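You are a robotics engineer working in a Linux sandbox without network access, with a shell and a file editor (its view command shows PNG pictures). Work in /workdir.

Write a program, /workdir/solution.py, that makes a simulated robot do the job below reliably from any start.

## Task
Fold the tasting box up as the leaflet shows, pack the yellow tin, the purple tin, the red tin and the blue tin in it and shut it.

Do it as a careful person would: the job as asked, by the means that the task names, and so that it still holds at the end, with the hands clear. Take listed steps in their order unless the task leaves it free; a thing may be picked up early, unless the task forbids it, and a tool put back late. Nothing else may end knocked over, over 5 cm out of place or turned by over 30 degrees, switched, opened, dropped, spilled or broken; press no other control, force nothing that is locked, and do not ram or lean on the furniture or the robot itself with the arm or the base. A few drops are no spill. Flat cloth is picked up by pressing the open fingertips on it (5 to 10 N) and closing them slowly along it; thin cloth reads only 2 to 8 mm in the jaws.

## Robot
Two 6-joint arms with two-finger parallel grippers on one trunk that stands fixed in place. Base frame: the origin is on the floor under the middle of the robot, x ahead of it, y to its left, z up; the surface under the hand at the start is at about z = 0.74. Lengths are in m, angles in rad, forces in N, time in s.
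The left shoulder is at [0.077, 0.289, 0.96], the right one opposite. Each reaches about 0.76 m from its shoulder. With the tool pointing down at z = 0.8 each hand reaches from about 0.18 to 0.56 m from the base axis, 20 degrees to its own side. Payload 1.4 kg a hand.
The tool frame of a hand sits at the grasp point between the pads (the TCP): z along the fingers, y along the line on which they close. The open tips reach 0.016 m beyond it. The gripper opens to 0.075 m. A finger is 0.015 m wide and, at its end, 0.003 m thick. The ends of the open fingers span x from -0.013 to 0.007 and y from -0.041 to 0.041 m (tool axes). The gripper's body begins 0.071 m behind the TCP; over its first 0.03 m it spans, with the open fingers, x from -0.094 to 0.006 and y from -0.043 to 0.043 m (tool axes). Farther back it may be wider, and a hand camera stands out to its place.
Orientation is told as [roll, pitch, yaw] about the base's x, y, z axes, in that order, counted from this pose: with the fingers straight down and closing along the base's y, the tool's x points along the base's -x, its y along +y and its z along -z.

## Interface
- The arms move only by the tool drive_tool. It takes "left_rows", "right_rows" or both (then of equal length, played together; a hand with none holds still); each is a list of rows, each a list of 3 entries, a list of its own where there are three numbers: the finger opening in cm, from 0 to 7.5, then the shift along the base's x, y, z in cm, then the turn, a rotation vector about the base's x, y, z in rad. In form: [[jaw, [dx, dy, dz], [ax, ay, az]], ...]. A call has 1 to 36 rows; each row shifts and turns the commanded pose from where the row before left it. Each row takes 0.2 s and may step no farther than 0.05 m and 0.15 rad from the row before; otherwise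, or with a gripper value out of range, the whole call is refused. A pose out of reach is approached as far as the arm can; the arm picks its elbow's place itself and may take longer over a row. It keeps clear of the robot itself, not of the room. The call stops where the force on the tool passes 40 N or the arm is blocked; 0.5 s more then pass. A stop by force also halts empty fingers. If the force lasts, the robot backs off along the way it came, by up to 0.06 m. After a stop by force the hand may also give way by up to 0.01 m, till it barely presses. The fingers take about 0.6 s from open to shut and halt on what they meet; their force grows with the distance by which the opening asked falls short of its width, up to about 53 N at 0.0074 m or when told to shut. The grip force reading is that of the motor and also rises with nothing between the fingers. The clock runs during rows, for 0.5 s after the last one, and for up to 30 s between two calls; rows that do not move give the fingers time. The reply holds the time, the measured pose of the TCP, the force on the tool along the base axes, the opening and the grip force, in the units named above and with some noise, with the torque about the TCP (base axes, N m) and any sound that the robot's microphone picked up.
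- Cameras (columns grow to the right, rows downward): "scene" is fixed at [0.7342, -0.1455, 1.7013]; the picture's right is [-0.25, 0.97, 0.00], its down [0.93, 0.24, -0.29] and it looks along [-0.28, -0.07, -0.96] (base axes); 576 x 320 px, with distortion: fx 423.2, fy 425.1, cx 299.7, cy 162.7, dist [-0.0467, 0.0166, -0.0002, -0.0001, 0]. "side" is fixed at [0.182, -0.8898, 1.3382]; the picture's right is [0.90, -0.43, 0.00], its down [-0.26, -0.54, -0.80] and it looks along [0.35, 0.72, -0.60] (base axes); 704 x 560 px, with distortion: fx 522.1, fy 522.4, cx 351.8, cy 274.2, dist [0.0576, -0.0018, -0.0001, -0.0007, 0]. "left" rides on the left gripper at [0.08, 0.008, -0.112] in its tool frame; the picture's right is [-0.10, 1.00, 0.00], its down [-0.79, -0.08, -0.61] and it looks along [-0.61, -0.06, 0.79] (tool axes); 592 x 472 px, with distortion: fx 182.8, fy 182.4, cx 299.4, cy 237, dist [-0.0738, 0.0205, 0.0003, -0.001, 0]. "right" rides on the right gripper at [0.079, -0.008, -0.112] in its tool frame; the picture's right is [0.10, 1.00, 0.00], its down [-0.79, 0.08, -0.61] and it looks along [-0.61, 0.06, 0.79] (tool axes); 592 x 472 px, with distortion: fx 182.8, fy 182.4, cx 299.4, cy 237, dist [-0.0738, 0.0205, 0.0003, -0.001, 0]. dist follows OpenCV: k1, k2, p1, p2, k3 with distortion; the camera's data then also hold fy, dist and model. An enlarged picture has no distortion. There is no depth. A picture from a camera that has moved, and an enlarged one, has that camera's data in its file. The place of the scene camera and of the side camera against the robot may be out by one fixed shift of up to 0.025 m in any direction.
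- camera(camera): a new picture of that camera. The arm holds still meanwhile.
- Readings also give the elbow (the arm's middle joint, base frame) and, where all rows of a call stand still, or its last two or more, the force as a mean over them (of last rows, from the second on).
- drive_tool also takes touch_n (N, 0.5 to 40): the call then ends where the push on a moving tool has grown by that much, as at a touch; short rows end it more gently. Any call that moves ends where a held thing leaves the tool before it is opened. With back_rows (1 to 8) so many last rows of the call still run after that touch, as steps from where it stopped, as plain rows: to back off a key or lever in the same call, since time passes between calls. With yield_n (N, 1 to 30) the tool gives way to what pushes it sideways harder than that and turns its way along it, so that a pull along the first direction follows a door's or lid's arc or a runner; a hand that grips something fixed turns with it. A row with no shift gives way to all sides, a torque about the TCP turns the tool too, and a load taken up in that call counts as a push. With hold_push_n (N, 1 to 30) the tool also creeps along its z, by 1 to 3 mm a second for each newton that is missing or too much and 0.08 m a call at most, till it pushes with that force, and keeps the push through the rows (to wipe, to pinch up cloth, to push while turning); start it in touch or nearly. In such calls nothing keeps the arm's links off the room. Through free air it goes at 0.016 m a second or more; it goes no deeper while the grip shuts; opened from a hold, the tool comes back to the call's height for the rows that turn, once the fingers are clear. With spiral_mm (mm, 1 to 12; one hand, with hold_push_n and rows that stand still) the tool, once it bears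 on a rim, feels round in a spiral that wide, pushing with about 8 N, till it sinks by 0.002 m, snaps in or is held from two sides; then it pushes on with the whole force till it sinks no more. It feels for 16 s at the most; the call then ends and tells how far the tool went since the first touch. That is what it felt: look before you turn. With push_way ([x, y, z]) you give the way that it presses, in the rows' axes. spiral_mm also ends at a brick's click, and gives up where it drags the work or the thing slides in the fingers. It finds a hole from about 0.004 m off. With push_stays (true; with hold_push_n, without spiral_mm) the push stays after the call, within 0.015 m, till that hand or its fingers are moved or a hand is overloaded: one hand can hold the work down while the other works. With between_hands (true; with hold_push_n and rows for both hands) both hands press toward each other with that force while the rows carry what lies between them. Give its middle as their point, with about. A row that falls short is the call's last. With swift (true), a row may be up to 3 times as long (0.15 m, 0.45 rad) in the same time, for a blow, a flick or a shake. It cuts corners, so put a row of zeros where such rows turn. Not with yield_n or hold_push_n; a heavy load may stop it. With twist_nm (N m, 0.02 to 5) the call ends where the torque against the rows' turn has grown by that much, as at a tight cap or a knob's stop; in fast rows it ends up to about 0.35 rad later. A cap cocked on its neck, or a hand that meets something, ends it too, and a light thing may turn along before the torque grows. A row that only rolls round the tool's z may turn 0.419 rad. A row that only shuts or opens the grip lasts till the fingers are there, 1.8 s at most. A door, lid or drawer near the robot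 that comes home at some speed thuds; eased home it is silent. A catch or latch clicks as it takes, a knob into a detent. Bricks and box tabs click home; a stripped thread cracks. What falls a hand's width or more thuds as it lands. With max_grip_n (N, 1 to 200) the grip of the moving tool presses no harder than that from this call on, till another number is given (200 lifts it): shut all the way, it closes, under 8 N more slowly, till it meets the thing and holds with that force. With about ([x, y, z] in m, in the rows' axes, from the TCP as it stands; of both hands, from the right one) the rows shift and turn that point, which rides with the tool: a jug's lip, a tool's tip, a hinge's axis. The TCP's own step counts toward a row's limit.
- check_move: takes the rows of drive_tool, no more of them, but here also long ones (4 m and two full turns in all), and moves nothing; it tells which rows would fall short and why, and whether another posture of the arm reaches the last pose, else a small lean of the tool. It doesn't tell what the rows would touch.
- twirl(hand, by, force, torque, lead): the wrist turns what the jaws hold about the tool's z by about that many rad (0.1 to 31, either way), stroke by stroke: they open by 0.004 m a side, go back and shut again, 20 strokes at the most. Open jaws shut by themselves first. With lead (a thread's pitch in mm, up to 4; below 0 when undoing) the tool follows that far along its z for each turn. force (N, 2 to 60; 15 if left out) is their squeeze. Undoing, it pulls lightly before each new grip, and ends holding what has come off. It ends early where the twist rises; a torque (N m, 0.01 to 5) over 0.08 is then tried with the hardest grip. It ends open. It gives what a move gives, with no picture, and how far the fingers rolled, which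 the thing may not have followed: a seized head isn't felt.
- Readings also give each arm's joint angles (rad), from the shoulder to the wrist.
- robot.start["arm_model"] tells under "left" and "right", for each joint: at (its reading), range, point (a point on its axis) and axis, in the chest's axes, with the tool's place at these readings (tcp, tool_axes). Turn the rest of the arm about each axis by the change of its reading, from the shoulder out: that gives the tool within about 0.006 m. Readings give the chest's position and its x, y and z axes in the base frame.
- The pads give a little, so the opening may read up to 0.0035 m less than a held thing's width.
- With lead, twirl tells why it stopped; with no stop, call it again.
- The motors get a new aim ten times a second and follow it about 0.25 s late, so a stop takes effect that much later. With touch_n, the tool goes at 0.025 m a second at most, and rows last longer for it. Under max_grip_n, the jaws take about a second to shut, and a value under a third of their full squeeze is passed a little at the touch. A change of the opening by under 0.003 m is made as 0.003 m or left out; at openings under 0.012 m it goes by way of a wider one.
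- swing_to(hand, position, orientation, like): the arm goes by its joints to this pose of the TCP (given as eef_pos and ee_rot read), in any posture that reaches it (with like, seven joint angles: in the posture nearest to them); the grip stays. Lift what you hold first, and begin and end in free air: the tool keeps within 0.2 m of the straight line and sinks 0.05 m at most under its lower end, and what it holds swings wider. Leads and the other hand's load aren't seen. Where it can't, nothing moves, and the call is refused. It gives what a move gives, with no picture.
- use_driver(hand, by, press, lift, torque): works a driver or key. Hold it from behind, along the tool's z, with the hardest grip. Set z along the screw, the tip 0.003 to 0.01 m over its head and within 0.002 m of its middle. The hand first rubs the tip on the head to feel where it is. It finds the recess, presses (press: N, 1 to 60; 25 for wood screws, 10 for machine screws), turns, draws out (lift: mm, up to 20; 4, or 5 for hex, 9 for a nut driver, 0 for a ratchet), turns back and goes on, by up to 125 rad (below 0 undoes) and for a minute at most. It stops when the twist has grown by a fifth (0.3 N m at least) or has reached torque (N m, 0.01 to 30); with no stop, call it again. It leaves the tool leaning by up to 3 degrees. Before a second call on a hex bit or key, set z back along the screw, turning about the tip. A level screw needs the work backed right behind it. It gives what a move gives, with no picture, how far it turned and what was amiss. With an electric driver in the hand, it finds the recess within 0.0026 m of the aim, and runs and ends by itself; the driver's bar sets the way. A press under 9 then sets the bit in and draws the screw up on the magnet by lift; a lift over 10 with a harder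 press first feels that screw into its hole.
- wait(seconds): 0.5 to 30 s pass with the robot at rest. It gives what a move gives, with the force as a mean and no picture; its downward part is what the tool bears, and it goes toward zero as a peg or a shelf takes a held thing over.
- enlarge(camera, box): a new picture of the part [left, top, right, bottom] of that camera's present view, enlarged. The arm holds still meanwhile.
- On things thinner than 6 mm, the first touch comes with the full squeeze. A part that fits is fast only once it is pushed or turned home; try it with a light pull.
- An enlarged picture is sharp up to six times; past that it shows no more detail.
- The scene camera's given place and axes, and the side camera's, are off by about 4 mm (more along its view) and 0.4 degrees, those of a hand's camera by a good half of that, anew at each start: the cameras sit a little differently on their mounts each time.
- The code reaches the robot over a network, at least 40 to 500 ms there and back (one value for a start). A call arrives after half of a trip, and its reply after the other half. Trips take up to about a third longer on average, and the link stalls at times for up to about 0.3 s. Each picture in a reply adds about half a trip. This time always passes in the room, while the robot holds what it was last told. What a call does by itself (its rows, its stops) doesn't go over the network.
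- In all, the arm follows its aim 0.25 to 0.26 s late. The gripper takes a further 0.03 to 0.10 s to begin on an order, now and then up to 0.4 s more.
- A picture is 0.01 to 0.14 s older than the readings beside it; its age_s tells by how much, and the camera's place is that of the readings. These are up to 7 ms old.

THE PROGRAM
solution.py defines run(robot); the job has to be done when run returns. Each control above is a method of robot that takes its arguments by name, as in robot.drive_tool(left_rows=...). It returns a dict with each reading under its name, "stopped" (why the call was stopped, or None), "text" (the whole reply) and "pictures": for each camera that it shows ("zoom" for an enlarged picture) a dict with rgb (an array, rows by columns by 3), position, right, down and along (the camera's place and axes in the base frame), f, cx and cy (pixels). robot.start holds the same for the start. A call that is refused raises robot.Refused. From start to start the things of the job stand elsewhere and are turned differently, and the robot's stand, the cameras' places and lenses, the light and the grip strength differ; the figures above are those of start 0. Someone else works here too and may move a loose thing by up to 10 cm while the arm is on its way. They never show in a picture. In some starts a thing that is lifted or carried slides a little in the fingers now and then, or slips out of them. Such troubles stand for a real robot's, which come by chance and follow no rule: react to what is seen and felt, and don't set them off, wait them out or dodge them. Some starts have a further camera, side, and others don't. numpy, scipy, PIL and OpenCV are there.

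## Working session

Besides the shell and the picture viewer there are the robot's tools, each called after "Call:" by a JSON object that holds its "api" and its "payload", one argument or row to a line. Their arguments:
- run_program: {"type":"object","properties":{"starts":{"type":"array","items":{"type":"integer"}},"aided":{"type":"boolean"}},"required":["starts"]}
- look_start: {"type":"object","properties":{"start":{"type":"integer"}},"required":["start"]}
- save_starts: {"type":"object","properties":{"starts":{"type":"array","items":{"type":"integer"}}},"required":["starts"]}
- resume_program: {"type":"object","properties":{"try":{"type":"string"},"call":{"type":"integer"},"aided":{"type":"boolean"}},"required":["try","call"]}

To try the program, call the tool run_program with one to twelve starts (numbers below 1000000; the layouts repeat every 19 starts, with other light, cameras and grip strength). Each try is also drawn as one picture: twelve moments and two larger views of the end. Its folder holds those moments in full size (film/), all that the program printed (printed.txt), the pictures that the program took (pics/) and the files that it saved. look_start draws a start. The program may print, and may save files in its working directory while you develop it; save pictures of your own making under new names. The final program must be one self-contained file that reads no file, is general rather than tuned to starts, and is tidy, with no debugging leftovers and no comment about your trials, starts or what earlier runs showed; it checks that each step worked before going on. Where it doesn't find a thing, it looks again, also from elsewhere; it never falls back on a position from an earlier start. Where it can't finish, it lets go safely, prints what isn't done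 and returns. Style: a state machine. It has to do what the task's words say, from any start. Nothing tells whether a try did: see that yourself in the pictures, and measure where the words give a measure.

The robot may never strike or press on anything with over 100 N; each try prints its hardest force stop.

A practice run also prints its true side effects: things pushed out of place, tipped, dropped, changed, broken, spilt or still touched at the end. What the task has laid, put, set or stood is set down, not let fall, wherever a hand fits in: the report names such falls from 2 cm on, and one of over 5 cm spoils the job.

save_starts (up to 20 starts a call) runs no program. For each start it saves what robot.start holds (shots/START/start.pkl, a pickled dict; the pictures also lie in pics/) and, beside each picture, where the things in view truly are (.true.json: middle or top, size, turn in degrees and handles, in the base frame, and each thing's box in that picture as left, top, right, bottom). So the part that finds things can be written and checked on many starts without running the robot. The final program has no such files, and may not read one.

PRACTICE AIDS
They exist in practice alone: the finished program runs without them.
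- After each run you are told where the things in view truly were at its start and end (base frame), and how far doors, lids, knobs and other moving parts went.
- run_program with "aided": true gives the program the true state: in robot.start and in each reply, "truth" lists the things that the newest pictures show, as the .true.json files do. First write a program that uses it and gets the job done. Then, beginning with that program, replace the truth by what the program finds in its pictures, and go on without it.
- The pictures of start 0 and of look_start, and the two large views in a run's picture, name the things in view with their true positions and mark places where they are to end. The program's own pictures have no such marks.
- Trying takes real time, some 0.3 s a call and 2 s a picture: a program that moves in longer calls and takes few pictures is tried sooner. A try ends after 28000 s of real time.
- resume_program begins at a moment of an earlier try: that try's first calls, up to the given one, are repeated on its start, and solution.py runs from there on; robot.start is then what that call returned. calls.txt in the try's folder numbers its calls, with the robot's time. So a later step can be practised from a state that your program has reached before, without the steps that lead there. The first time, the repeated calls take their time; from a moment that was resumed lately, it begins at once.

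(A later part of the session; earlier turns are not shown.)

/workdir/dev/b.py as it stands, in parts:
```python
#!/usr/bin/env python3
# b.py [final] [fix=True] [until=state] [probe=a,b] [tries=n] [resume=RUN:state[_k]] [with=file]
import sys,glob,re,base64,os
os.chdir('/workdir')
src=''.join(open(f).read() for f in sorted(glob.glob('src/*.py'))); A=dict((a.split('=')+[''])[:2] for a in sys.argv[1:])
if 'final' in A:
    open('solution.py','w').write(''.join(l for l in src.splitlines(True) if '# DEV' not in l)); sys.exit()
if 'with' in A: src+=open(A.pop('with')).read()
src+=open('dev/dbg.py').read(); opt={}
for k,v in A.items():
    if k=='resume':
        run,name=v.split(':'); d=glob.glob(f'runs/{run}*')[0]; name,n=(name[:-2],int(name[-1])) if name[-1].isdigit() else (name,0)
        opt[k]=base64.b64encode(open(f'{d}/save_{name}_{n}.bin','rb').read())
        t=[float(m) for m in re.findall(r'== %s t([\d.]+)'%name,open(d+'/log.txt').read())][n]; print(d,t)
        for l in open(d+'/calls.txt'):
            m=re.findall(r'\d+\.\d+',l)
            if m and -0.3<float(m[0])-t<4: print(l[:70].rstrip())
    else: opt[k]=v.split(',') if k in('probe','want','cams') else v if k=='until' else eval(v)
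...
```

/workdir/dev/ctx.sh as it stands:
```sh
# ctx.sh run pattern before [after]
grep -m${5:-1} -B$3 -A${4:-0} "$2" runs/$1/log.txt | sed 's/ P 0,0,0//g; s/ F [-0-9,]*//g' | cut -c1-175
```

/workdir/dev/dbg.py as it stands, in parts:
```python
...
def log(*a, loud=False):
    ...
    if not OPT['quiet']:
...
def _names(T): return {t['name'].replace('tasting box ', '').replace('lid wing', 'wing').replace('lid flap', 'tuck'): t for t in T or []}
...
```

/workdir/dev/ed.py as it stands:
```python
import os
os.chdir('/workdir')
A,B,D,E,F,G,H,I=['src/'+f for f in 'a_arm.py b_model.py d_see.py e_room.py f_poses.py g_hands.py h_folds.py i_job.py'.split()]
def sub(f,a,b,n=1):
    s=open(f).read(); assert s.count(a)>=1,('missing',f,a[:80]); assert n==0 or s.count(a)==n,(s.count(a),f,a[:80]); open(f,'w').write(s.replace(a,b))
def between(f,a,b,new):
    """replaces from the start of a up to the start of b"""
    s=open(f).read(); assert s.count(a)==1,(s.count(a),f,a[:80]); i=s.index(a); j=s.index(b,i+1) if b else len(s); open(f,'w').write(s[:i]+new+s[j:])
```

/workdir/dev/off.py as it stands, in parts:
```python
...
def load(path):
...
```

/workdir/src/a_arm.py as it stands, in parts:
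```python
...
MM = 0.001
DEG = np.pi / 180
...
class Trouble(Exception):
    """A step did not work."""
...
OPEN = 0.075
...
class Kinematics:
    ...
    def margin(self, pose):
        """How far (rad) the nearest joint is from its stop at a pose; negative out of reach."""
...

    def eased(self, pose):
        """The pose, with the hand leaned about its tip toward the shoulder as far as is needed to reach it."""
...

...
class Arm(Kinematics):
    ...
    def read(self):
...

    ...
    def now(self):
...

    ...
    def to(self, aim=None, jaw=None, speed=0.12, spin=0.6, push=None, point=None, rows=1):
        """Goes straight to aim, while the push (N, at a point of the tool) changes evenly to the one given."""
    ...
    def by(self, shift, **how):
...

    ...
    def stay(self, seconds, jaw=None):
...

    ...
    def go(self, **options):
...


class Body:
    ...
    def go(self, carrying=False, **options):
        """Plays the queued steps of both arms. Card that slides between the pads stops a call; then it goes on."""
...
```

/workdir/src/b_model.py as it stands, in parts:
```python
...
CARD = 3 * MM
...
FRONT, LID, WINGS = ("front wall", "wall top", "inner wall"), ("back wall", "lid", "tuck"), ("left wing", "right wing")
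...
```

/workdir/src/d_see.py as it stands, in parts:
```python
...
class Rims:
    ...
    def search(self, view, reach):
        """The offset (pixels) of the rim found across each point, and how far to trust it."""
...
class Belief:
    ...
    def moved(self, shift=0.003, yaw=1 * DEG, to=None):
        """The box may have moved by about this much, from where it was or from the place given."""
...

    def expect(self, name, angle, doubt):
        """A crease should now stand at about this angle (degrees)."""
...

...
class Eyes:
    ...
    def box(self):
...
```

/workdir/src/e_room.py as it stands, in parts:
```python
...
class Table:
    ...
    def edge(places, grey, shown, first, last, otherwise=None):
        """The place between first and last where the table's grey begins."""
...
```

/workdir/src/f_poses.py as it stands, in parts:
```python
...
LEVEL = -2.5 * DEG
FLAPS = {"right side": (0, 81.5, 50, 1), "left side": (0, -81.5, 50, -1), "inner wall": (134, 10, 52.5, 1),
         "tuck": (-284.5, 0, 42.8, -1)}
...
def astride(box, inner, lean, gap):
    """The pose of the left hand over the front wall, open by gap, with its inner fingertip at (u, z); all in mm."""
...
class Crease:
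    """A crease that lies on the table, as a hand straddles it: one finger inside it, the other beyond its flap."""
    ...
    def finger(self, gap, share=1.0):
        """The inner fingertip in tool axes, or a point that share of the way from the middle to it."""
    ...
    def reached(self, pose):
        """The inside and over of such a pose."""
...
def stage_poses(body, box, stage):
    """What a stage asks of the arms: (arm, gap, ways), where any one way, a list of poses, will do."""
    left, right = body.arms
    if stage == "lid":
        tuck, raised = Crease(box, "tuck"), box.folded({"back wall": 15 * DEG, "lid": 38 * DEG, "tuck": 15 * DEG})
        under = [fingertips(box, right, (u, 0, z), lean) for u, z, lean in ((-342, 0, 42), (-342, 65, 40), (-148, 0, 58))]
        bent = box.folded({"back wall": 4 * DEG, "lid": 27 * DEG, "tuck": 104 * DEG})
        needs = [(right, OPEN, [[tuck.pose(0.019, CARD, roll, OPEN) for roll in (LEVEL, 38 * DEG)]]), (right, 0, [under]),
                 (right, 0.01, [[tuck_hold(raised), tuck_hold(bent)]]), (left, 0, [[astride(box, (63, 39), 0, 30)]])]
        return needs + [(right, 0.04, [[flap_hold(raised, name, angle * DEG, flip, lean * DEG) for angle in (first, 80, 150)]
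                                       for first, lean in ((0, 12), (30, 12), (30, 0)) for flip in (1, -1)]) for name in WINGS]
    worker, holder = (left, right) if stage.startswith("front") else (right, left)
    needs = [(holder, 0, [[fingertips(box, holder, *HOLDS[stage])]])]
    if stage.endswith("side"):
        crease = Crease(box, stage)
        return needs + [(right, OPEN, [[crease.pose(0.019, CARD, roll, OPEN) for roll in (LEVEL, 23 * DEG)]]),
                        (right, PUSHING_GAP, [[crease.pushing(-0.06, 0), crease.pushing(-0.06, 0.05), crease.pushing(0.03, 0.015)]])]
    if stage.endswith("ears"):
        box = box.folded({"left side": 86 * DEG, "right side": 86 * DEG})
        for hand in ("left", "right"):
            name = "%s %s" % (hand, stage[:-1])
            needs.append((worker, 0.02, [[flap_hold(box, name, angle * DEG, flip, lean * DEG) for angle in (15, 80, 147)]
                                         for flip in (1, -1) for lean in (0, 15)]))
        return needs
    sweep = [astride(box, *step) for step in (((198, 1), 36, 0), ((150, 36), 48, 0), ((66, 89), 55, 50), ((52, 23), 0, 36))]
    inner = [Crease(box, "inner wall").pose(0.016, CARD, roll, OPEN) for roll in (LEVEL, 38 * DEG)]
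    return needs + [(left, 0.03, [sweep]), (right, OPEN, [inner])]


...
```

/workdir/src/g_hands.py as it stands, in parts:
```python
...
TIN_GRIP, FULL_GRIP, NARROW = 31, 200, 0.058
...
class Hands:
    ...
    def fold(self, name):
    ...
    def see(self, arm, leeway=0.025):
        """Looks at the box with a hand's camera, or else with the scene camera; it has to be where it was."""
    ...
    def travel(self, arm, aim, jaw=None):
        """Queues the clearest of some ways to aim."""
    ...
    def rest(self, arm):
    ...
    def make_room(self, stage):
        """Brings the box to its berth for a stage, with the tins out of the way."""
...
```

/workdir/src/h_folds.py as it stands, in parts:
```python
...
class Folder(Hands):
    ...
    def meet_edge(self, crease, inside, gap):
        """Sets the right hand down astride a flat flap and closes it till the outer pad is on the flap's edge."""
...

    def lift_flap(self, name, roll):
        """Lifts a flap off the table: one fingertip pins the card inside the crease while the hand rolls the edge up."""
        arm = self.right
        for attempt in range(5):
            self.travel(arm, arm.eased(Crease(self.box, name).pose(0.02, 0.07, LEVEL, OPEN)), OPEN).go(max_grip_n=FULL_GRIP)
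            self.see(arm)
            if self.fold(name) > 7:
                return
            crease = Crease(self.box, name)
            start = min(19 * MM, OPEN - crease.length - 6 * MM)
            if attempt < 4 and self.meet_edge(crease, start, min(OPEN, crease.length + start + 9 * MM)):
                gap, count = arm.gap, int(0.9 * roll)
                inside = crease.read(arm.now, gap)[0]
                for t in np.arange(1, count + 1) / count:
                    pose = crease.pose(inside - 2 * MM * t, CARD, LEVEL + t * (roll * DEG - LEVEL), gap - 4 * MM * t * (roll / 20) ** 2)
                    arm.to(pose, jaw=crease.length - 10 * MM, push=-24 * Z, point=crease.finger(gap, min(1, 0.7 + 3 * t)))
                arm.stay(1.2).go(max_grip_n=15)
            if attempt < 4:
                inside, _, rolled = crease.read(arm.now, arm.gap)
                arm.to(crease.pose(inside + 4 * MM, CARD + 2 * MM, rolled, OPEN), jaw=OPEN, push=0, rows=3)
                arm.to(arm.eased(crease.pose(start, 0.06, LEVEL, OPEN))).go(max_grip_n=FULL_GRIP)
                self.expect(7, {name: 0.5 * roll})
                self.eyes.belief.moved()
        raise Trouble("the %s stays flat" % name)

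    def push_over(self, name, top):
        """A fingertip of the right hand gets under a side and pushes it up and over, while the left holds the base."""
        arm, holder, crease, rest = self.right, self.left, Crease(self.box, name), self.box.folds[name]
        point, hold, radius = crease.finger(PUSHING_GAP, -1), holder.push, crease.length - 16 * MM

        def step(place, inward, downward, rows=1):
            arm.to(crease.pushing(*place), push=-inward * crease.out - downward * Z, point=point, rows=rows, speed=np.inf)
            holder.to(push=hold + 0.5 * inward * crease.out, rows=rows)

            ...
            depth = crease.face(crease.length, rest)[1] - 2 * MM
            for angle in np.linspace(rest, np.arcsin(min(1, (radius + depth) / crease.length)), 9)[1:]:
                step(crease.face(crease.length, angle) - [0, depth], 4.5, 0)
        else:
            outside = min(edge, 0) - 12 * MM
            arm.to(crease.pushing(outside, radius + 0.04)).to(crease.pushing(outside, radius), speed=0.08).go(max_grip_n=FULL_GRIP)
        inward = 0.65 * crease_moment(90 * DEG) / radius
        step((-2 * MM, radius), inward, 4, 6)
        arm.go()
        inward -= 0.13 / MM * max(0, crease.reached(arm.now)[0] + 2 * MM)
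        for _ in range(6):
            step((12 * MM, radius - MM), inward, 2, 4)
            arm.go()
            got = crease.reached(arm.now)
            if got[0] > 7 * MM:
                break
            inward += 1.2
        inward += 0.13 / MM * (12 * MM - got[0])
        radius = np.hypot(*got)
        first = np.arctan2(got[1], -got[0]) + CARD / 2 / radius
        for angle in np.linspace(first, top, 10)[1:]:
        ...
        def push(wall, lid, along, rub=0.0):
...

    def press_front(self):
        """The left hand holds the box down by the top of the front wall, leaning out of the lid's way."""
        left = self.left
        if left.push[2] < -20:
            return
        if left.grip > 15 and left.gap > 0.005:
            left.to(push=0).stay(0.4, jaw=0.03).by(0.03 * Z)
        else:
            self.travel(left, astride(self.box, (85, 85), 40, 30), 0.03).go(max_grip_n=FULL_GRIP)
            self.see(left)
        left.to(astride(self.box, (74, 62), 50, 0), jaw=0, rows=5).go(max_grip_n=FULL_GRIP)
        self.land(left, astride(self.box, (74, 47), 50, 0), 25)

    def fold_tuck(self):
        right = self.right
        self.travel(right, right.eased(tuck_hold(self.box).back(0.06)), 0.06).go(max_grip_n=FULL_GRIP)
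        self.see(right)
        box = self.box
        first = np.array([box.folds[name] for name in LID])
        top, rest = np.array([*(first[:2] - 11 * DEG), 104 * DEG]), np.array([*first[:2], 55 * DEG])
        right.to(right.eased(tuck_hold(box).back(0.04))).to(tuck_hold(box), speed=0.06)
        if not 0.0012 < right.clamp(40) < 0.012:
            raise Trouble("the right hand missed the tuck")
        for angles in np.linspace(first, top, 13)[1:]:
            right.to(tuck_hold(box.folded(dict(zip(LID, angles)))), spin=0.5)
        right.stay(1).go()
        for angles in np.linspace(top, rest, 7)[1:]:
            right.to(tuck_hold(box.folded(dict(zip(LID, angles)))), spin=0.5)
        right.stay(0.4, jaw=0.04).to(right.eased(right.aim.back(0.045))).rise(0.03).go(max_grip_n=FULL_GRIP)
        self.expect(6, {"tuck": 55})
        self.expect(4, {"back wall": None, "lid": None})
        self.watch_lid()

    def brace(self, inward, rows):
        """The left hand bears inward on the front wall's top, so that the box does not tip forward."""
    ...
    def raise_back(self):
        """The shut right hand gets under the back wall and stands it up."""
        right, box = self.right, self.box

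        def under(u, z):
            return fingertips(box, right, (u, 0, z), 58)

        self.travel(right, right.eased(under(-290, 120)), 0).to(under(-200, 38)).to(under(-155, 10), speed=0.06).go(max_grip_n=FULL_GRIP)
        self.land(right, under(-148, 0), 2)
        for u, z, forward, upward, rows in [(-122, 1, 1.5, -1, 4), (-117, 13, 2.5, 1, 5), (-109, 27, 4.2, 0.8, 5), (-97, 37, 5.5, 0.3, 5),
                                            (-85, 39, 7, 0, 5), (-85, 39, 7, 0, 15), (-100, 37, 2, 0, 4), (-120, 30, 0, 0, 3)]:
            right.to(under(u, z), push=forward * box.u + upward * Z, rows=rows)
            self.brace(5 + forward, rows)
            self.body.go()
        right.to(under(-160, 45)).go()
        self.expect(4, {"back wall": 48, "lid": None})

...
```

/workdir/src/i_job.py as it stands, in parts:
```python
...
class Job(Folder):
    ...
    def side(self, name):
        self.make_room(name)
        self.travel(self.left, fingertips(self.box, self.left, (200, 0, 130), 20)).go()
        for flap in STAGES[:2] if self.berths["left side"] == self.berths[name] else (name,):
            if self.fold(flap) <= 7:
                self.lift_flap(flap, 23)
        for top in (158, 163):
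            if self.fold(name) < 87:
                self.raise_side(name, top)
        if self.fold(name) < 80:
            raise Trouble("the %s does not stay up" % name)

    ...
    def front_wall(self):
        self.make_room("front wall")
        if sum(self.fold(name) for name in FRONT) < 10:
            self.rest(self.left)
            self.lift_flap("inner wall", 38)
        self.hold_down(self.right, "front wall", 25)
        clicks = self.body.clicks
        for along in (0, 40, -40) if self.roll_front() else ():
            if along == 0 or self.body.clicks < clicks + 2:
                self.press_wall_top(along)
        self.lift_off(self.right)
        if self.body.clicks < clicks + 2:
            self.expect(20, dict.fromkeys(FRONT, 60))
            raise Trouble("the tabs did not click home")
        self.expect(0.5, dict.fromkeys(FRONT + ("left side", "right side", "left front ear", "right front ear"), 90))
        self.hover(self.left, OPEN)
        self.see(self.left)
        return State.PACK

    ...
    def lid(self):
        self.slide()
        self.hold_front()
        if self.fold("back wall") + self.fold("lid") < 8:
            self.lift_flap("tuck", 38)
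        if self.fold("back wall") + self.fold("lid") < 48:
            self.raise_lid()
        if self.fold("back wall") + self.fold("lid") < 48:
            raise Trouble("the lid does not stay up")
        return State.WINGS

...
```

```bash
cd /workdir; for s in 1 16 3 8 5 6 9 14 17; do echo "s$s: $(grep 'land<press_front' runs/066_start$s/log.txt | sed 's/.* at //; s/ P.* off/ off/' | tr '\n' ';') $(grep ' raise_back L' runs/066_start$s/log.txt | sed -n 6p | sed 's/ P [-0-9,]* F [-0-9,]*//g; s/g0.0.4.//g')"; done; sed -n '/== tuck t/,/== raise_back/p' runs/066_start1/log.txt | sed 's/ P 0,0,0//g; s/ F [-0-9,]*//g' | cut -c1-150 | head -9;  sed -n '/== wings t/,/== fold_wing/p' runs/066_start16/log.txt | sed 's/ P 0,0,0//g; s/ F [-0-9,]*//g' | cut -c1-150 | head -5; grep -B3 -A3 "press_front" runs/066_start16/log.txt | sed 's/ P 0,0,0//g; s/ F [-0-9,]*//g' | cut -c1-150 | head -12
```

```text
s1: 73,2,53 off -1,2,6;  895 raise_back L  at 85,-1,11 off 9,-2,-36 R  at -72,-1,57 off 13,-1,18
s16: 73,0,50 off -1,0,3;  894 raise_back L  at 62,4,34 off -11,3,-13 R  at -75,2,49 off 10,2,10
s3: 72,2,50 off -2,2,3;  741 raise_back L g0.0/39 at 62,3,46 off -12,3,-1 R g0.0/39 at -83,3,40 off 2,3,1
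s8: 74,1,49 off -0,1,2;  760 raise_back L  at 61,-2,45 off -9,1,-2 R g0.0/33 at -85,2,37 off -0,2,-2
s5: 72,2,49 off -2,2,2;  768 raise_back L g0.0/39 at 63,5,45 off -11,3,-2 R g0.0/39 at -84,1,39 off 1,1,-0
s6: 73,1,48 off -1,1,1;  720 raise_back L  at 63,5,45 off -9,1,-2 R g0.0/39 at -84,1,39 off 1,1,-0
s9: 73,-1,48 off -1,-1,1;  801 raise_back L  at 65,-1,45 off -9,-0,-2 R g0.0/36 at -82,-0,42 off 3,-0,3
s14: 72,2,51 off -2,2,4;  686 raise_back L  at 61,4,46 off -11,3,-1 R  at -81,0,40 off 4,0,1
s17: 75,2,45 off 1,2,-2;  912 raise_back L  at 66,8,40 off -10,3,-7 R  at -80,2,40 off 5,2,1
== tuck t842.9 cpu 56
 847 press_front L g0.0/43 at 74,1,60 off 0,1,-2
 850 land<press_front L g0.0/43 at 73,2,53 P 0,0,-25 off -1,2,6
== fold_tuck t849.5
!! travel<fold_tuck r [ 0.321 -0.241  0.87 ] {'joint': -2}
!! travel<fold_tuck r [ 0.309 -0.236  0.857] {'joint': -8, 'trunk': -6}
 859 fold_tuck R g60.1/0 at -325,8,129 off -9,-34,12
  look79 r q0.94 0.393 0.070 83 err 13 -6 -0 wt=90~0/95 iw=90~0/86
!! fold_tuck r [ 0.326 -0.227  0.851] {'joint': -4, 'trunk': -9}
== wings t792.1 cpu 64
== fold_wing t792.1
 844 fold_wing R g30.3/0 at -246,77,193 off 1,1,-4
  look73 r q0.84 0.405 0.090 82 err 9 -1 -0 t=3~1/-3 rw=90~2/89
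== tuck t844.3 cpu 66
 849 press_front L g0.0/46 at 74,-1,63 off -0,-1,1
 851 land<press_front L g0.0/46 at 73,0,50 P 0,0,-25 off -1,0,3
== fold_tuck t851.3
 857 fold_tuck R g60.7/0 at -292,42,158 off -0,-1,1
  look74 r q0.80 0.407 0.091 81 err 11 -0 -1 
```

```bash
cd /workdir; sh dev/ctx.sh 066_start1 "TROUBLE front_wall" 22 | cut -c1-130 | grep -v "^ *[0-9]* meet_edge" ; echo; sh dev/ctx.sh 066_start1 "TROUBLE wings" 7; echo;  sh dev/ctx.sh 066_start16 "TROUBLE right_side" 24 | cut -c1-150 | sed 's/ g[0-9./]* at//g'
```

```text
 425 lift_flap R g74.9/0 at 153,9,59 off -2,-1,1
 426 lift_flap R g74.9/0 at 149,10,63 off -3,-0,-6
  look37 r q0.85 0.347 -0.082 85 err 8 -5 -0 iw=4~2/-0
 430 land<meet_edge R g74.2/0 at 154,13,3 P 0,0,-24 off -2,3,3
 443 lift_flap R g43.6/0 at 150,10,16 P 0,0,-24 off 8,-0,-6
 445 lift_flap R g74.5/0 at 152,9,62 off -3,-1,2
 446 lift_flap R g74.5/0 at 149,9,63 off -2,-1,-6
  look38 r q0.96 0.347 -0.086 83 err 7 -3 -1 iw=5~2/0
 450 land<meet_edge R g74.2/0 at 157,13,3 P 0,0,-24 off 2,3,4
   * t458 stopped in row 27 (right hand): the held thing left the tool; the commanded pose is now the measured one
     stop r cmd-read [-45.62  -76.269 -79.491] [-0.328  0.103  0.016][-2.8 -0.4  1.8] gap 0.0421 0.1
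   regain l [ 0.97  -0.518 -0.065] [ 1.07  -0.618 -0.165] [-0.    -0.002  0.005] False t462
 462 lift_flap R g40.7/0 at 146,12,15 P 0,0,-24 off 1,2,-7
 465 lift_flap R g74.5/0 at 148,10,56 off -7,-0,-4
   regain r [ -1.704  -5.122 -10.88 ] [-1.604 -0.522 -3.98 ] [-0.007  0.001  0.006] False t467
 467 lift_flap R g74.5/0 at 151,11,64 off -1,1,-4
  look39 r q0.90 0.348 -0.088 83 err 7 -2 -0 iw=7~2/1 ls=84~0/90
TROUBLE front_wall t467 ['front_wall', 'lift_flap']: the inner wall stays flat

  look65 r q0.84 0.394 0.072 83 err 13 -4 0 bw=21~1/? l=36~1/? t=16~1/20
== wings t718.4 cpu 50
== fold_wing t718.4
 721 fold_wing R g60.1/0 at -219,-108,161 off -2,-1,4
  look66 r q0.84 0.393 0.072 83 err 12 -4 0 l=35~1/22
 723 fold_wing R g60.1/0 at -222,-111,112 off -8,-3,11
 726 swing_flap<fold_wing R g0.0/38 at -222,-111,111 off -8,-3,9
TROUBLE wings t726 ['wings', 'fold_wing', 'swing_flap']: the right hand missed the flap

 172 land<push_over R -14,113,4 P 0,0,-3 off 1,-0,4
 176 push_over L 29,3,-1 P 0,3,-28 off 1,3,-4 R -11,19,46 P -0,-5,-4 off 4,-37,9
 178 push_over L 28,3,-0 P 0,0,-28 off 0,3,-3 R -16,43,35 P -0,-0,-2 off -1,1,-1
 181 push_over L 29,3,-1 P 0,2,-28 off 1,3,-4 R -30,12,6 P -0,-4,-13 off -15,-12,-11
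 184 push_over L 29,3,-1 P 0,2,-28 off 1,3,-4 R -16,-15,22 P -0,-4,-4 off -1,-26,0
 187 push_over L 29,3,-1 P 0,2,-28 off 1,3,-4 R -16,-42,36 P -0,-4,-4 off -1,-27,4
 190 push_over L 30,3,-1 P 0,0,-28 off 2,2,-4 R -14,62,84 off 1,-1,-2
 193 lift_off<raise_side L 42,2,75 off 0,1,-2 R -60,-1,106 off 0,-1,1
  look18 r q0.98 0.354 -0.067 93 err 10 -0 -1 rs=8~1/7 rfe=-2~3/0 rbe=-1~1/0
 195 raise_side R -15,92,76 off -0,1,-1
 196 hold_down L 29,-0,92 off 2,-0,-1
 198 hold_down L 29,-1,13 off 2,-1,1
 200 land<hold_down L 32,4,-0 P 0,0,-28 off 5,4,-3
  look19 r q1.00 0.352 -0.067 93 err 8 0 -1 
 202 push_over L 31,3,-0 P 0,0,-28 off 2,2,-3 R -14,113,14 off 1,1,2
 204 land<push_over R -14,113,4 P 0,0,-3 off 1,1,4
 208 push_over L 31,3,-1 P 0,3,-28 off 2,3,-4 R -11,18,44 P -0,-5,-4 off 4,-38,8
 210 push_over L 32,2,-1 P 0,0,-28 off 3,1,-4 R -17,44,34 P -0,-0,-2 off -2,2,-2
 213 push_over L 31,3,-1 P 0,2,-28 off 2,2,-4 R -36,24,4 P -0,-4,-14 off -21,0,-10
 216 push_over L 31,3,-1 P 0,2,-28 off 2,2,-4 R -17,-0,13 P -0,-4,-4 off -2,-24,-0
 218 push_over L 31,3,-1 P 0,2,-28 off 2,2,-4 R -14,-30,24 P -0,-4,-4 off 1,-29,4
 222 push_over L 32,2,-1 P 0,0,-28 off 3,2,-4 R -17,65,83 off -2,1,-2
 224 lift_off<raise_side L 45,2,75 off 2,1,-3 R -60,0,106 off -0,0,1
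  look20 r q0.97 0.353 -0.067 93 err 9 -0 -1 rs=8~1/7 rfe=-0~3/0 rbe=-1~1/0
TROUBLE right_side t224 ['right_side', 'side']: the right side does not stay up
```

```bash
cd /workdir; cat > dev/lf.py <<'E'
import glob,pickle,sys,re
for d in sorted(sum([glob.glob('/workdir/runs/%s*'%g) for g in sys.argv[1:]],[])):
    out=[]
    for p in sorted(glob.glob(d+'/look*.pkl')):
        k=pickle.load(open(p,'rb'))
        if k['where']=='lift_flap':
            th={t['name'].replace('tasting box ',''):t.get('now') for t in k['truth'] or []}
            f=lambda n:'%.0f'%abs(th[n]) if th.get(n) is not None else '?'
            out.append('%s:'%p[-6:-4]+(('%s/%s'%(f('right side'),f('left side'))) if (th.get('left back ear') or 0)<40 and (th.get('left front ear') or 0)<40 else 'F%s/%s/%s'%(f('front wall'),f('wall top'),f('inner wall')) if (th.get('inner wall') or 0)<60 and 'inner wall' in th else 'T%s/%s'%(f('lid'),f('lid flap'))))
    print(d[-11:],' '.join(out))
E
python3 dev/lf.py 066; sed -n '/== raise_lid/,/== wings/p' runs/066_start1/log.txt | sed 's/ P 0,0,0//g; s/ F [-0-9,]*//g' | cut -c1-150;  sed -n '/== raise_lid/,/== wings/p' runs/066_start3/log.txt | sed 's/ P 0,0,0//g; s/ F [-0-9,]*//g' | cut -c1-150
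```

```text
/066_start1 13:0/0 14:10/0 18:92/0 19:92/10 35:F0/0/0 36:F0/1/0 37:F0/0/0 38:F0/0/0 39:F0/1/1 44:F0/1/1 45:F0/1/13 63:T0/0 64:T0/19
066_start14 10:0/0 11:10/0 12:10/0 13:10/10 29:F0/0/0 30:F0/0/15 48:T0/0 49:T0/8
066_start16 11:0/0 12:6/0 13:6/0 14:6/0 15:6/7 16:6/13 25:7/13 26:9/13 47:F0/0/0 48:F0/2/12 67:T0/0 68:T0/19
066_start17 13:0/0 14:11/0 15:11/0 16:11/8 35:F0/0/0 36:F0/0/0 37:F0/0/15 55:T0/0 56:T0/0 57:T0/19
/066_start2 12:0/0 13:9/0 17:92/0 18:92/6 19:92/13 39:F0/0/0 40:F0/0/0 41:F0/0/0 42:F0/0/0 43:F0/0/13
/066_start3 10:0/0 11:14/0 12:14/0 13:14/12 30:F0/0/0 31:F0/1/14 50:T0/0 51:T0/20
/066_start5 11:0/0 12:9/0 13:9/0 14:9/10 32:F0/0/0 33:F0/2/12 56:T0/0 57:T0/13
/066_start6 12:0/0 13:13/0 14:13/0 15:13/13 34:F0/0/0 35:F0/1/14 53:T0/0 54:T0/3 55:T0/21
/066_start8 15:0/0 16:10/0 17:10/0 18:10/11 40:F0/1/0 41:F0/0/13 59:T0/0 60:T0/19
/066_start9 18:0/0 19:10/0 20:10/0 21:10/10 36:F0/0/0 37:F0/0/13 55:T0/0 56:T0/13
== raise_lid t695.1
 698 raise_lid R g0.0/43 at -343,1,14 off -1,1,1
 700 land<raise_lid R g0.0/43 at -343,1,-1 P 0,0,-2 off -2,1,-2
 713 raise_lid R g0.0/43 at -67,3,100 P 2,0,-1 off -1,3,-1
 717 raise_lid R g0.0/43 at -301,1,149 off -1,1,-1
 718 watch_lid R g74.9/0 at -280,0,227 off -0,0,-3
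  look65 r q0.84 0.394 0.072 83 err 13 -4 0 bw=21~1/? l=36~1/? t=16~1/20
== wings t718.4 cpu 50
== raise_lid t588.5
 592 raise_lid R g0.0/35 at -343,1,14 off -0,1,1
 594 land<raise_lid R g0.0/35 at -344,0,-0 P 0,0,-2 off -2,0,-2
 607 raise_lid R g0.0/35 at -67,3,100 P 2,0,-1 off -1,3,-1
 612 raise_lid R g0.0/35 at -297,3,150 off 3,3,0
 613 watch_lid R g74.9/0 at -280,1,229 off 0,1,-1
  look52 r q0.82 0.377 0.068 82 err 4 -1 -1 bw=18~1/? l=39~1/? t=26~1/21
== wings t613.1 cpu 42
```

```bash
cd /workdir; cat > dev/lf2.py <<'E'
import glob,sys,re
for d in sorted(sum([glob.glob('/workdir/runs/%s*'%g) for g in sys.argv[1:]],[])):
    L=open(d+'/log.txt').read().split('\n'); out=[]
    for i,l in enumerate(L):
        if 'land<meet_edge R' in l:
            f=lambda l:re.search(r'g([\d.]+/\d+) at (\S+) P.* off (\S+)',l).groups()
            j=i+1
            while ' meet_edge R' in L[j] or L[j].startswith('!!'): j+=1
            m=[x for x in L[i+1:j] if x[0]!='!']; k=j
            while ' lift_flap R' not in L[k]: k+=1
            a=f(l); kind='F' if int(a[1].split(',')[0])>100 else 'T' if int(a[1].split(',')[0])<-100 else 'R' if int(a[1].split(',')[1])>0 else 'L'
            if kind in 'FR': out.append('%s %s|%s|%s %s%s'%(kind,a[2],f(m[-1])[0] if m else '',f(L[k])[0],f(L[k])[2],' slip'+re.search(r'row (\d+)',L[j])[1] if 'left the tool' in L[j] else ''))
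    print(d[-8:],'; '.join(out))
E
python3 dev/lf2.py 066
```

```text
6_start1 R -4,-1,0|70.6/5|41.8/0 -1,-5,-3; F -1,1,2|66.6/17|41.0/0 5,-1,-4; F 0,2,1|71.3/4|41.8/0 6,0,-5; F -2,3,3|70.6/17|43.6/0 8,-0,-6; F 2,3,4|68.8/3|40.7/0 1,2,-7 slip27; F -0,1,2|66.6/3|43.6/9 14,-5,-1
_start14 R 1,1,3|67.3/8|39.6/0 1,-7,-4; F 1,0,2|62.9/5|43.7/12 12,0,-1
_start16 R -0,-1,1|68.1/6|39.2/0 -1,-5,-4; R -1,1,1|69.2/3|40.7/0 -2,-1,-3; F -1,2,0|68.4/13|43.3/11 14,-3,-2
_start17 R 0,-1,-1|68.7/9|41.2/0 0,-6,-4; F 1,1,0|69.1/4|42.0/0 4,3,-4; F -1,3,0|68.7/5|43.9/14 11,4,-1
6_start2 R 1,-1,3|64.7/5|39.3/0 1,-4,-3; F -1,2,3|65.3/8|43.6/0 6,-1,-5; F 2,2,2|69.3/4|43.6/0 -6,2,-10; F 2,4,4|69.3/5|43.6/0 5,1,-6; F 1,0,3|67.3/9|43.6/8 14,-4,-3
6_start3 R 1,-10,2|71.8/4|67.6/9 -1,2,-0; F -1,2,1|67.3/15|43.7/11 14,0,-2
6_start5 R 2,0,1|68.3/9|49.7/5 -2,10,-0; F 0,1,0|68.3/11|44.4/11 13,-1,-2
6_start6 R 1,1,1|68.3/12|65.1/10 -1,0,1; F -1,1,1|68.0/10|44.0/10 10,-0,-2
6_start8 R 0,-0,1|68.4/15|40.7/0 -0,-5,-3; F 1,1,2||44.0/9 14,-2,-2
6_start9 R 3,3,-0|67.8/4|39.7/0 1,-6,-5; F 0,2,0|67.2/4|44.3/9 13,3,0
```

```bash
cd /workdir; cat > dev/x_lift.py <<'E'

def _lift(job, name, roll, grip, stair, share=0.55):
    arm = job.right
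    job.travel(arm, arm.eased(Crease(job.box, name).pose(0.02, 0.07, LEVEL, OPEN)), OPEN).go(max_grip_n=FULL_GRIP)
    job.see(arm); crease = Crease(job.box, name); start = min(19 * MM, OPEN - crease.length - 6 * MM)
    if job.meet_edge(crease, start, min(OPEN, crease.length + start + 9 * MM)):
        gap, count = arm.gap, int(0.9 * roll); inside = crease.read(arm.now, gap)[0]; rec = ['%.1f/%.0f r%.1f' % (gap / MM, arm.grip, crease.read(arm.now, gap)[2] / DEG)]
        for k, t in enumerate(np.arange(1, count + 1) / count):
            pose = crease.pose(inside - 2 * MM * t, CARD, LEVEL + t * (roll * DEG - LEVEL), gap - 4 * MM * t * (roll / 20) ** 2)
            arm.to(pose, jaw=gap - stair * MM * (1 + k // 6) if stair else crease.length - 10 * MM, push=-24 * Z, point=crease.finger(gap, min(1, 0.7 + 3 * t)))
            if k % 3 == 2 or k == count - 1:
                arm.go(max_grip_n=grip); i, h, r = crease.read(arm.now, arm.gap)
                th = _names(job.body.robot.camera(camera='right').get('truth'))
                rec.append('%.0f/%.0f i%.0f r%.0f a%.0f' % (arm.gap / MM, arm.grip, i / MM, r / DEG, sum(th[n]['now'] for n in (FRONT if name == 'inner wall' else LID if name == 'tuck' else [name]) if n in th)))
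                if arm.grip < 1 and k > 8 and rec[-1].endswith(('a0', 'a-0', 'a1')): break
        log(name, grip, stair, ' | '.join(rec), loud=False); print(name, grip, stair, ' | '.join(rec))
    inside, _, rolled = crease.read(arm.now, arm.gap)
    arm.to(crease.pose(inside + 4 * MM, CARD + 2 * MM, rolled, OPEN), jaw=OPEN, push=0, rows=3)
    arm.to(arm.eased(crease.pose(start, 0.06, LEVEL, OPEN))).go(max_grip_n=FULL_GRIP)
    job.eyes.belief.moved(); th = _names(job.body.robot.camera(camera='right').get('truth')); a = th[name]['now']; print('rest', a)
    return a > 6
def experiment(job):
    job.make_room('front wall'); job.rest(job.left)
    for grip, stair in ((15, 0), (7, 0), (200, 3)):
        if _lift(job, 'inner wall', 38, grip, stair): break
E
python3 dev/b.py fix=True with=dev/x_lift.py resume=066_start1:front_wall
```

```text
runs/066_start1 365.4
160 365.4 s drive_tool
161 367.2 s drive_tool
162 368.8 s drive_tool
```

Call:
{"api": "resume_program", "payload": {
  "try": "066_start1",
  "call": 160,
  "aided": true
}}

```text
start 1: the program ran to its end; ended at 471 s after 110 calls; force stops 0; side effects: none; picture: runs/067_start1/film.png
truly, at the start (base frame, m): tasting box middle [0.32, -0.215, 0.741], turned 174.0 degrees; tin middle [0.437, 0.036, 0.756], turned 125.0 degrees; tasting box inside top [0.32, -0.217, 0.743], turned 174.0 degrees; tin middle [0.279, 0.09, 0.756], turned 108.0 degrees; tin middle [0.319, 0.164, 0.756], turned -100.0 degrees; tin middle [0.484, 0.142, 0.756], turned -179.0 degrees; tasting box front wall middle [0.332, -0.109, 0.741], turned to -0.0 degrees (shut 90.0, open 0.0); tasting box left side middle [0.426, -0.227, 0.741], turned to -0.0 degrees (shut 90.0, open 0.0); tasting box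 wall top middle [0.335, -0.081, 0.741], turned to -0.0 degrees (shut 90.0, open 0.0); tasting box left front ear middle [0.438, -0.12, 0.741], turned to -0.0 degrees (shut 90.0, open 0.0); tasting box inner wall middle [0.338, -0.053, 0.741], turned to 0.0 degrees (shut 90.0, open 0.0); tasting box right side middle [0.214, -0.203, 0.741], turned to -0.0 degrees (shut 90.0, open 0.0); tasting box back wall middle [0.309, -0.321, 0.741], turned to -0.0 degrees (shut 90.0, open 0.0); tasting box right front ear middle [0.226, -0.096, 0.741], turned to -0.0 degrees (shut 90.0, open 0.0); tasting box left back ear middle [0.414, -0.332, 0.741], turned to 0.0 degrees (shut 90.0, open 0.0); tasting box right back ear middle [0.203, -0.309, 0.741], turned to 0.0 degrees (shut 90.0, open 0.0)
truly, at the end (base frame, m): tasting box middle [0.337, -0.077, 0.742], turned 175.0 degrees; tin middle [0.544, 0.055, 0.756], turned 133.0 degrees; tasting box inside top [0.337, -0.079, 0.743], turned 175.0 degrees; tin middle [0.224, 0.151, 0.756], turned 109.0 degrees; tin middle [0.319, 0.164, 0.756], turned -100.0 degrees; tin middle [0.484, 0.142, 0.756], turned -179.0 degrees; tasting box inner wall middle [0.35, 0.085, 0.743], turned to 3.2 degrees (shut 90.0, open 0.0); tasting box wall top middle [0.348, 0.057, 0.742], turned to 0.3 degrees (shut 90.0, open 0.0); tasting box front wall middle [0.346, 0.029, 0.742], turned to 0.0 degrees (shut 90.0, open 0.0); tasting box right front ear middle [0.289, 0.008, 0.769], turned to 84.4 degrees (shut 90.0, open 0.0); tasting box left front ear middle [0.396, -0.002, 0.767], turned to 85.5 degrees (shut 90.0, open 0.0); tasting box right side middle [0.254, -0.07, 0.767], turned to 85.7 degrees (shut 90.0, open 0.0); tasting box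 left side middle [0.418, -0.084, 0.767], turned to 89.8 degrees (shut 90.0, open 0.0); tasting box right back ear middle [0.275, -0.154, 0.769], turned to 83.7 degrees (shut 90.0, open 0.0); tasting box left back ear middle [0.384, -0.163, 0.767], turned to 84.2 degrees (shut 90.0, open 0.0); tasting box back wall middle [0.328, -0.184, 0.742], turned to -0.0 degrees (shut 90.0, open 0.0)
truly, parts that move: tasting box front wall turns from 90 (shut) to 0 (open) degrees: -0 at the start, -0.1 to 0.2 on the way, 0 at the end; tasting box left side turns from 90 (shut) to 0 (open) degrees: -0 at the start, -0 to 155.3 on the way, 89.8 at the end; tasting box wall top turns from 90 (shut) to 0 (open) degrees: -0 at the start, -0.6 to 13.8 on the way, 0.3 at the end; tasting box left front ear turns from 90 (shut) to 0 (open) degrees: -0 at the start, -57.7 to 144.9 on the way, 85.5 at the end; tasting box inner wall turns from 90 (shut) to 0 (open) degrees: 0 at the start, 0 to 16 on the way, 3.2 at the end; tasting box right side turns from 90 (shut) to 0 (open) degrees: -0 at the start, -0 to 160 on the way, 85.7 at the end; tasting box back wall turns from 90 (shut) to 0 (open) degrees: -0 at the start, -0.2 to 0.1 on the way, -0 at the end; tasting box right front ear turns from 90 (shut) to 0 (open) degrees: -0 at the start, -75.4 to 146.6 on the way, 84.4 at the end
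inner wall 15 0 68.4/10 r-2.0 | 68/10 i14 r1 a5 | 68/16 i15 r5 a10 | 68/15 i15 r8 a15 | 67/13 i16 r12 a20 | 67/11 i16 r15 a24 | 58/8 i6 r20 a27 | 44/0 i-3 r24 a2 | 44/0 i-3 r27 a2 | 43/0 i-3 r31 a2 | 43/0 i-3 r34 a2 | 43/0 i-3 r37 a2 | 43/0 i-3 r38 a2
rest 2.7
inner wall 7 0 64.8/9 r-2.2 | 64/8 i12 r1 a7 | 64/8 i12 r4 a10 | 64/6 i13 r8 a14 | 64/4 i13 r11 a19 | 61/8 i11 r15 a23 | 61/5 i9 r19 a28 | 41/0 i7 r22 a4 | 43/0 i8 r25 a4 | 42/0 i8 r28 a4 | 42/0 i8 r31 a4 | 42/0 i8 r34 a4 | 42/0 i8 r35 a4
rest 3.2
inner wall 200 3 70.2/4 r-2.2 | 67/0 i14 r1 a4 | 67/0 i14 r4 a4 | 64/0 i13 r8 a4 | 64/0 i15 r11 a4 | 60/0 i14 r15 a4 | 60/0 i13 r18 a4 | 60/0 i14 r21 a4 | 60/0 i14 r25 a4 | 55/0 i14 r28 a4 | 54/0 i14 r30 a4 | 50/0 i15 r32 a4 | 50/0 i15 r34 a4
rest 3.2
END FRONT_WALL t471 real 139 cpu 3 looks 37
```

```bash
cd /workdir; python3 - <<'E'
exec(open('/workdir/dev/ed.py').read())
between(H,"    def lift_flap(self, name, roll):","    def push_over(self, name, top):",'''    def roll_edge(self, crease, roll, grip):
        """Rolls the hand about its inner fingertip, which may slide as far as the crease, so that the edge comes up."""
        arm, gap = self.right, self.right.gap
        inside = crease.read(arm.now, gap)[0]
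        for angle in np.arange(LEVEL, roll, 1.2 * DEG)[1:]:
            pose = crease.pose(inside - 0.004 * angle, CARD, angle, gap - 0.028 * angle * abs(angle))
            if angle < 20 * DEG or arm.margin(pose) > 0.04:
                arm.to(pose, jaw=crease.length - 3.5 * MM, push=-26 * Z, point=crease.finger(gap, min(1, 0.8 + 5 * angle)))
        arm.stay(1.6).go(max_grip_n=grip)

    def lift_flap(self, name, least):
        """Lifts a flap off the table till it rests at so many degrees: one fingertip pins the card, the other takes the edge."""
        arm = self.right
        for grip in (12, 15, 10, 18, 12, None):
            self.travel(arm, arm.eased(Crease(self.box, name).pose(0.02, 0.07, LEVEL, OPEN)), OPEN).go(max_grip_n=FULL_GRIP)
            self.see(arm)
            if self.fold(name) > least:
                return
            if grip:
                crease = Crease(self.box, name)
                start = min(19 * MM, OPEN - crease.length - 6 * MM) + crease.spare
                if self.meet_edge(crease, start, min(OPEN, crease.length + start + 9 * MM)):
                    self.roll_edge(crease, (33 if name.endswith("side") else 38) * DEG, grip)
                inside, _, rolled = crease.read(arm.now, arm.gap)
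                arm.to(crease.pose(inside + 4 * MM, CARD + 2 * MM, rolled, OPEN), jaw=OPEN, push=0, rows=3)
                arm.to(arm.eased(crease.pose(start, 0.06, LEVEL, OPEN))).go(max_grip_n=FULL_GRIP)
                self.expect(8, {name: 13})
                self.eyes.belief.moved()
        raise Trouble("the %s stays flat" % name)

''')
sub(H," + crease.spare\n","\n")
sub(F,'"inner wall": (134, 10, 52.5, 1)','"inner wall": (138.5, 10, 48, 1)')
sub(H,"start = min(19 * MM, OPEN - crease.length - 6 * MM)","start = OPEN - crease.length - 6 * MM if crease.length > 0.045 else 19 * MM")
sub(F,'Crease(box, "inner wall").pose(0.016, CARD','Crease(box, "inner wall").pose(0.021, CARD')
sub(I,'''            if self.fold(flap) <= 7:
                self.lift_flap(flap, 23)
''','''            if self.fold(flap) <= least:
                self.lift_flap(flap, least)
''')
sub(I,"        self.make_room(name)\n","        least = min(8 + 3 * self.failures[self.state], 14)\n        self.make_room(name)\n")
sub(I,'self.lift_flap("inner wall", 38)','self.lift_flap("inner wall", 8)')
sub(I,'self.lift_flap("tuck", 38)','self.lift_flap("tuck", 8)')
sub(H,'''        arm.go()
        inward -= 0.13 / MM * max(0, crease.reached(arm.now)[0] + 2 * MM)
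''','''        arm.go()
        if crease.reached(arm.now)[0] > 0.028:
            raise Trouble("the finger passed over the %s" % name)
        inward -= 0.13 / MM * max(0, crease.reached(arm.now)[0] + 2 * MM)
''')
# the V-shaped hold on the front wall
between(H,"    def press_front(self):","    def fold_tuck(self):",'''    def press_front(self):
        """The left hand leans out of the lid's way and holds the box down, with the front wall's top wedged between its fingers."""
        left, gap = self.left, 24
        if left.push[2] < -20:
            return
        if left.grip > 15 and left.gap > 0.005:
            left.to(push=0).stay(0.4, jaw=0.03).by(0.03 * Z)
        else:
            self.travel(left, astride(self.box, (85, 85), 40, 30), 0.03).go(max_grip_n=FULL_GRIP)
            self.see(left)
        left.to(astride(self.box, (78, 66), 50, gap), jaw=gap * MM, rows=5).to(astride(self.box, (71, 57), 50, gap), speed=0.03)
        left.to(astride(self.box, (67.5, 48), 50, gap), speed=0.016).to(push=-25 * Z - 2 * self.box.u).go(max_grip_n=FULL_GRIP)
        if np.linalg.norm(left.now.tip - left.aim.tip) > 0.014:
            raise Trouble("the left hand missed the front wall")

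''')
sub(H,'''            self.brace(5 + forward, rows)
            self.body.go()
''','''            self.brace(3 + forward, rows)
            self.body.go()
            if (right.now.tip - right.aim.tip) @ box.u > 0.012:
                raise Trouble("the box gives way")
''')
E
grep -h "push_over L" runs/066_start{3,5,6,8,9,14,17}/log.txt | grep "P -*0,-*[0-9]*,-4 .*off" | sed 's/.* R g//' | awk '{print $3}' | tr '\n' ' ' | cut -c1-600; python3 dev/b.py fix=True tries=1 resume=066_start1:front_wall
```

```text
-17,75,35 -15,-52,36 -16,84,34 -16,-51,33 -16,79,36 -16,-52,37 -20,-34,26 -17,79,36 -16,-52,34 -22,-37,25 -17,81,36 -15,-50,34 -18,54,37 -16,-54,32 -16,80,34 -16,-53,35 
runs/066_start1 365.4
160 365.4 s drive_tool
161 367.2 s drive_tool
162 368.8 s drive_tool
```

Call:
{"api": "resume_program", "payload": {
  "try": "066_start1",
  "call": 160,
  "aided": true
}}

```text
start 1: the program ran to its end; ended at 821 s after 211 calls; force stops 0; side effects: none; picture: runs/068_start1/film.png
truly, at the start (base frame, m): tasting box middle [0.32, -0.215, 0.741], turned 174.0 degrees; tin middle [0.437, 0.036, 0.756], turned 125.0 degrees; tasting box inside top [0.32, -0.217, 0.743], turned 174.0 degrees; tin middle [0.279, 0.09, 0.756], turned 108.0 degrees; tin middle [0.319, 0.164, 0.756], turned -100.0 degrees; tin middle [0.484, 0.142, 0.756], turned -179.0 degrees; tasting box front wall middle [0.332, -0.109, 0.741], turned to -0.0 degrees (shut 90.0, open 0.0); tasting box left side middle [0.426, -0.227, 0.741], turned to -0.0 degrees (shut 90.0, open 0.0); tasting box wall top middle [0.335, -0.081, 0.741], turned to -0.0 degrees (shut 90.0, open 0.0); tasting box left front ear middle [0.438, -0.12, 0.741], turned to -0.0 degrees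 (shut 90.0, open 0.0); tasting box inner wall middle [0.338, -0.053, 0.741], turned to 0.0 degrees (shut 90.0, open 0.0); tasting box right side middle [0.214, -0.203, 0.741], turned to -0.0 degrees (shut 90.0, open 0.0); tasting box back wall middle [0.309, -0.321, 0.741], turned to -0.0 degrees (shut 90.0, open 0.0); tasting box right front ear middle [0.226, -0.096, 0.741], turned to -0.0 degrees (shut 90.0, open 0.0); tasting box left back ear middle [0.414, -0.332, 0.741], turned to 0.0 degrees (shut 90.0, open 0.0); tasting box right back ear middle [0.203, -0.309, 0.741], turned to 0.0 degrees (shut 90.0, open 0.0)
truly, at the end (base frame, m): tasting box middle [0.385, 0.11, 0.741], turned 173.0 degrees; tin middle [0.412, 0.081, 0.759], turned 112.0 degrees; tasting box inside top [0.385, 0.108, 0.743], turned 173.0 degrees; tin middle [0.35, 0.086, 0.759], turned 164.0 degrees; tin middle [0.418, 0.135, 0.759], turned 153.0 degrees; tin middle [0.359, 0.143, 0.759], turned 152.0 degrees; tasting box right front ear middle [0.342, 0.194, 0.767], turned to 89.6 degrees (shut 90.0, open 0.0); tasting box wall top middle [0.394, 0.188, 0.791], turned to 94.8 degrees (shut 90.0, open 0.0); tasting box front wall middle [0.395, 0.191, 0.767], turned to 89.5 degrees (shut 90.0, open 0.0); tasting box inner wall middle [0.394, 0.184, 0.766], turned to 84.4 degrees (shut 90.0, open 0.0); tasting box right side middle [0.304, 0.119, 0.767], turned to 89.8 degrees (shut 90.0, open 0.0); tasting box left front ear middle [0.446, 0.181, 0.767], turned to 89.6 degrees (shut 90.0, open 0.0); tasting box right back ear middle [0.322, 0.037, 0.767], turned to 86.6 degrees (shut 90.0, open 0.0); tasting box right lid wing middle [0.292, -0.008, 0.859], turned to 85.5 degrees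 (shut 90.0, open 0.0); tasting box left side middle [0.466, 0.1, 0.767], turned to 89.8 degrees (shut 90.0, open 0.0); tasting box back wall middle [0.373, 0.011, 0.76], turned to 46.0 degrees (shut 90.0, open 0.0)
truly, parts that move: tasting box front wall turns from 90 (shut) to 0 (open) degrees: -0 at the start, -0 to 90.3 on the way, 89.5 at the end; tasting box left side turns from 90 (shut) to 0 (open) degrees: -0 at the start, -0 to 92 on the way, 89.8 at the end; tasting box wall top turns from 90 (shut) to 0 (open) degrees: -0 at the start, -0 to 97.9 on the way, 94.8 at the end; tasting box left front ear turns from 90 (shut) to 0 (open) degrees: -0 at the start, -0 to 90.2 on the way, 89.6 at the end; tasting box inner wall turns from 90 (shut) to 0 (open) degrees: 0 at the start, 0 to 110 on the way, 84.4 at the end; tasting box right side turns from 90 (shut) to 0 (open) degrees: -0 at the start, -0 to 90.4 on the way, 89.8 at the end; tasting box back wall turns from 90 (shut) to 0 (open) degrees: -0 at the start, -0.1 to 90.8 on the way, 46 at the end; tasting box right front ear turns from 90 (shut) to 0 (open) degrees: -0 at the start, -0 to 91.8 on the way, 89.6 at the end
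TROUBLE shut t735 ['shut', 'tuck_in', 'see']: the box has moved
TROUBLE shut t807 ['shut', 'tuck_in']: the lid did not come over
END SHUT t819 real 760 cpu 27 looks 73
```

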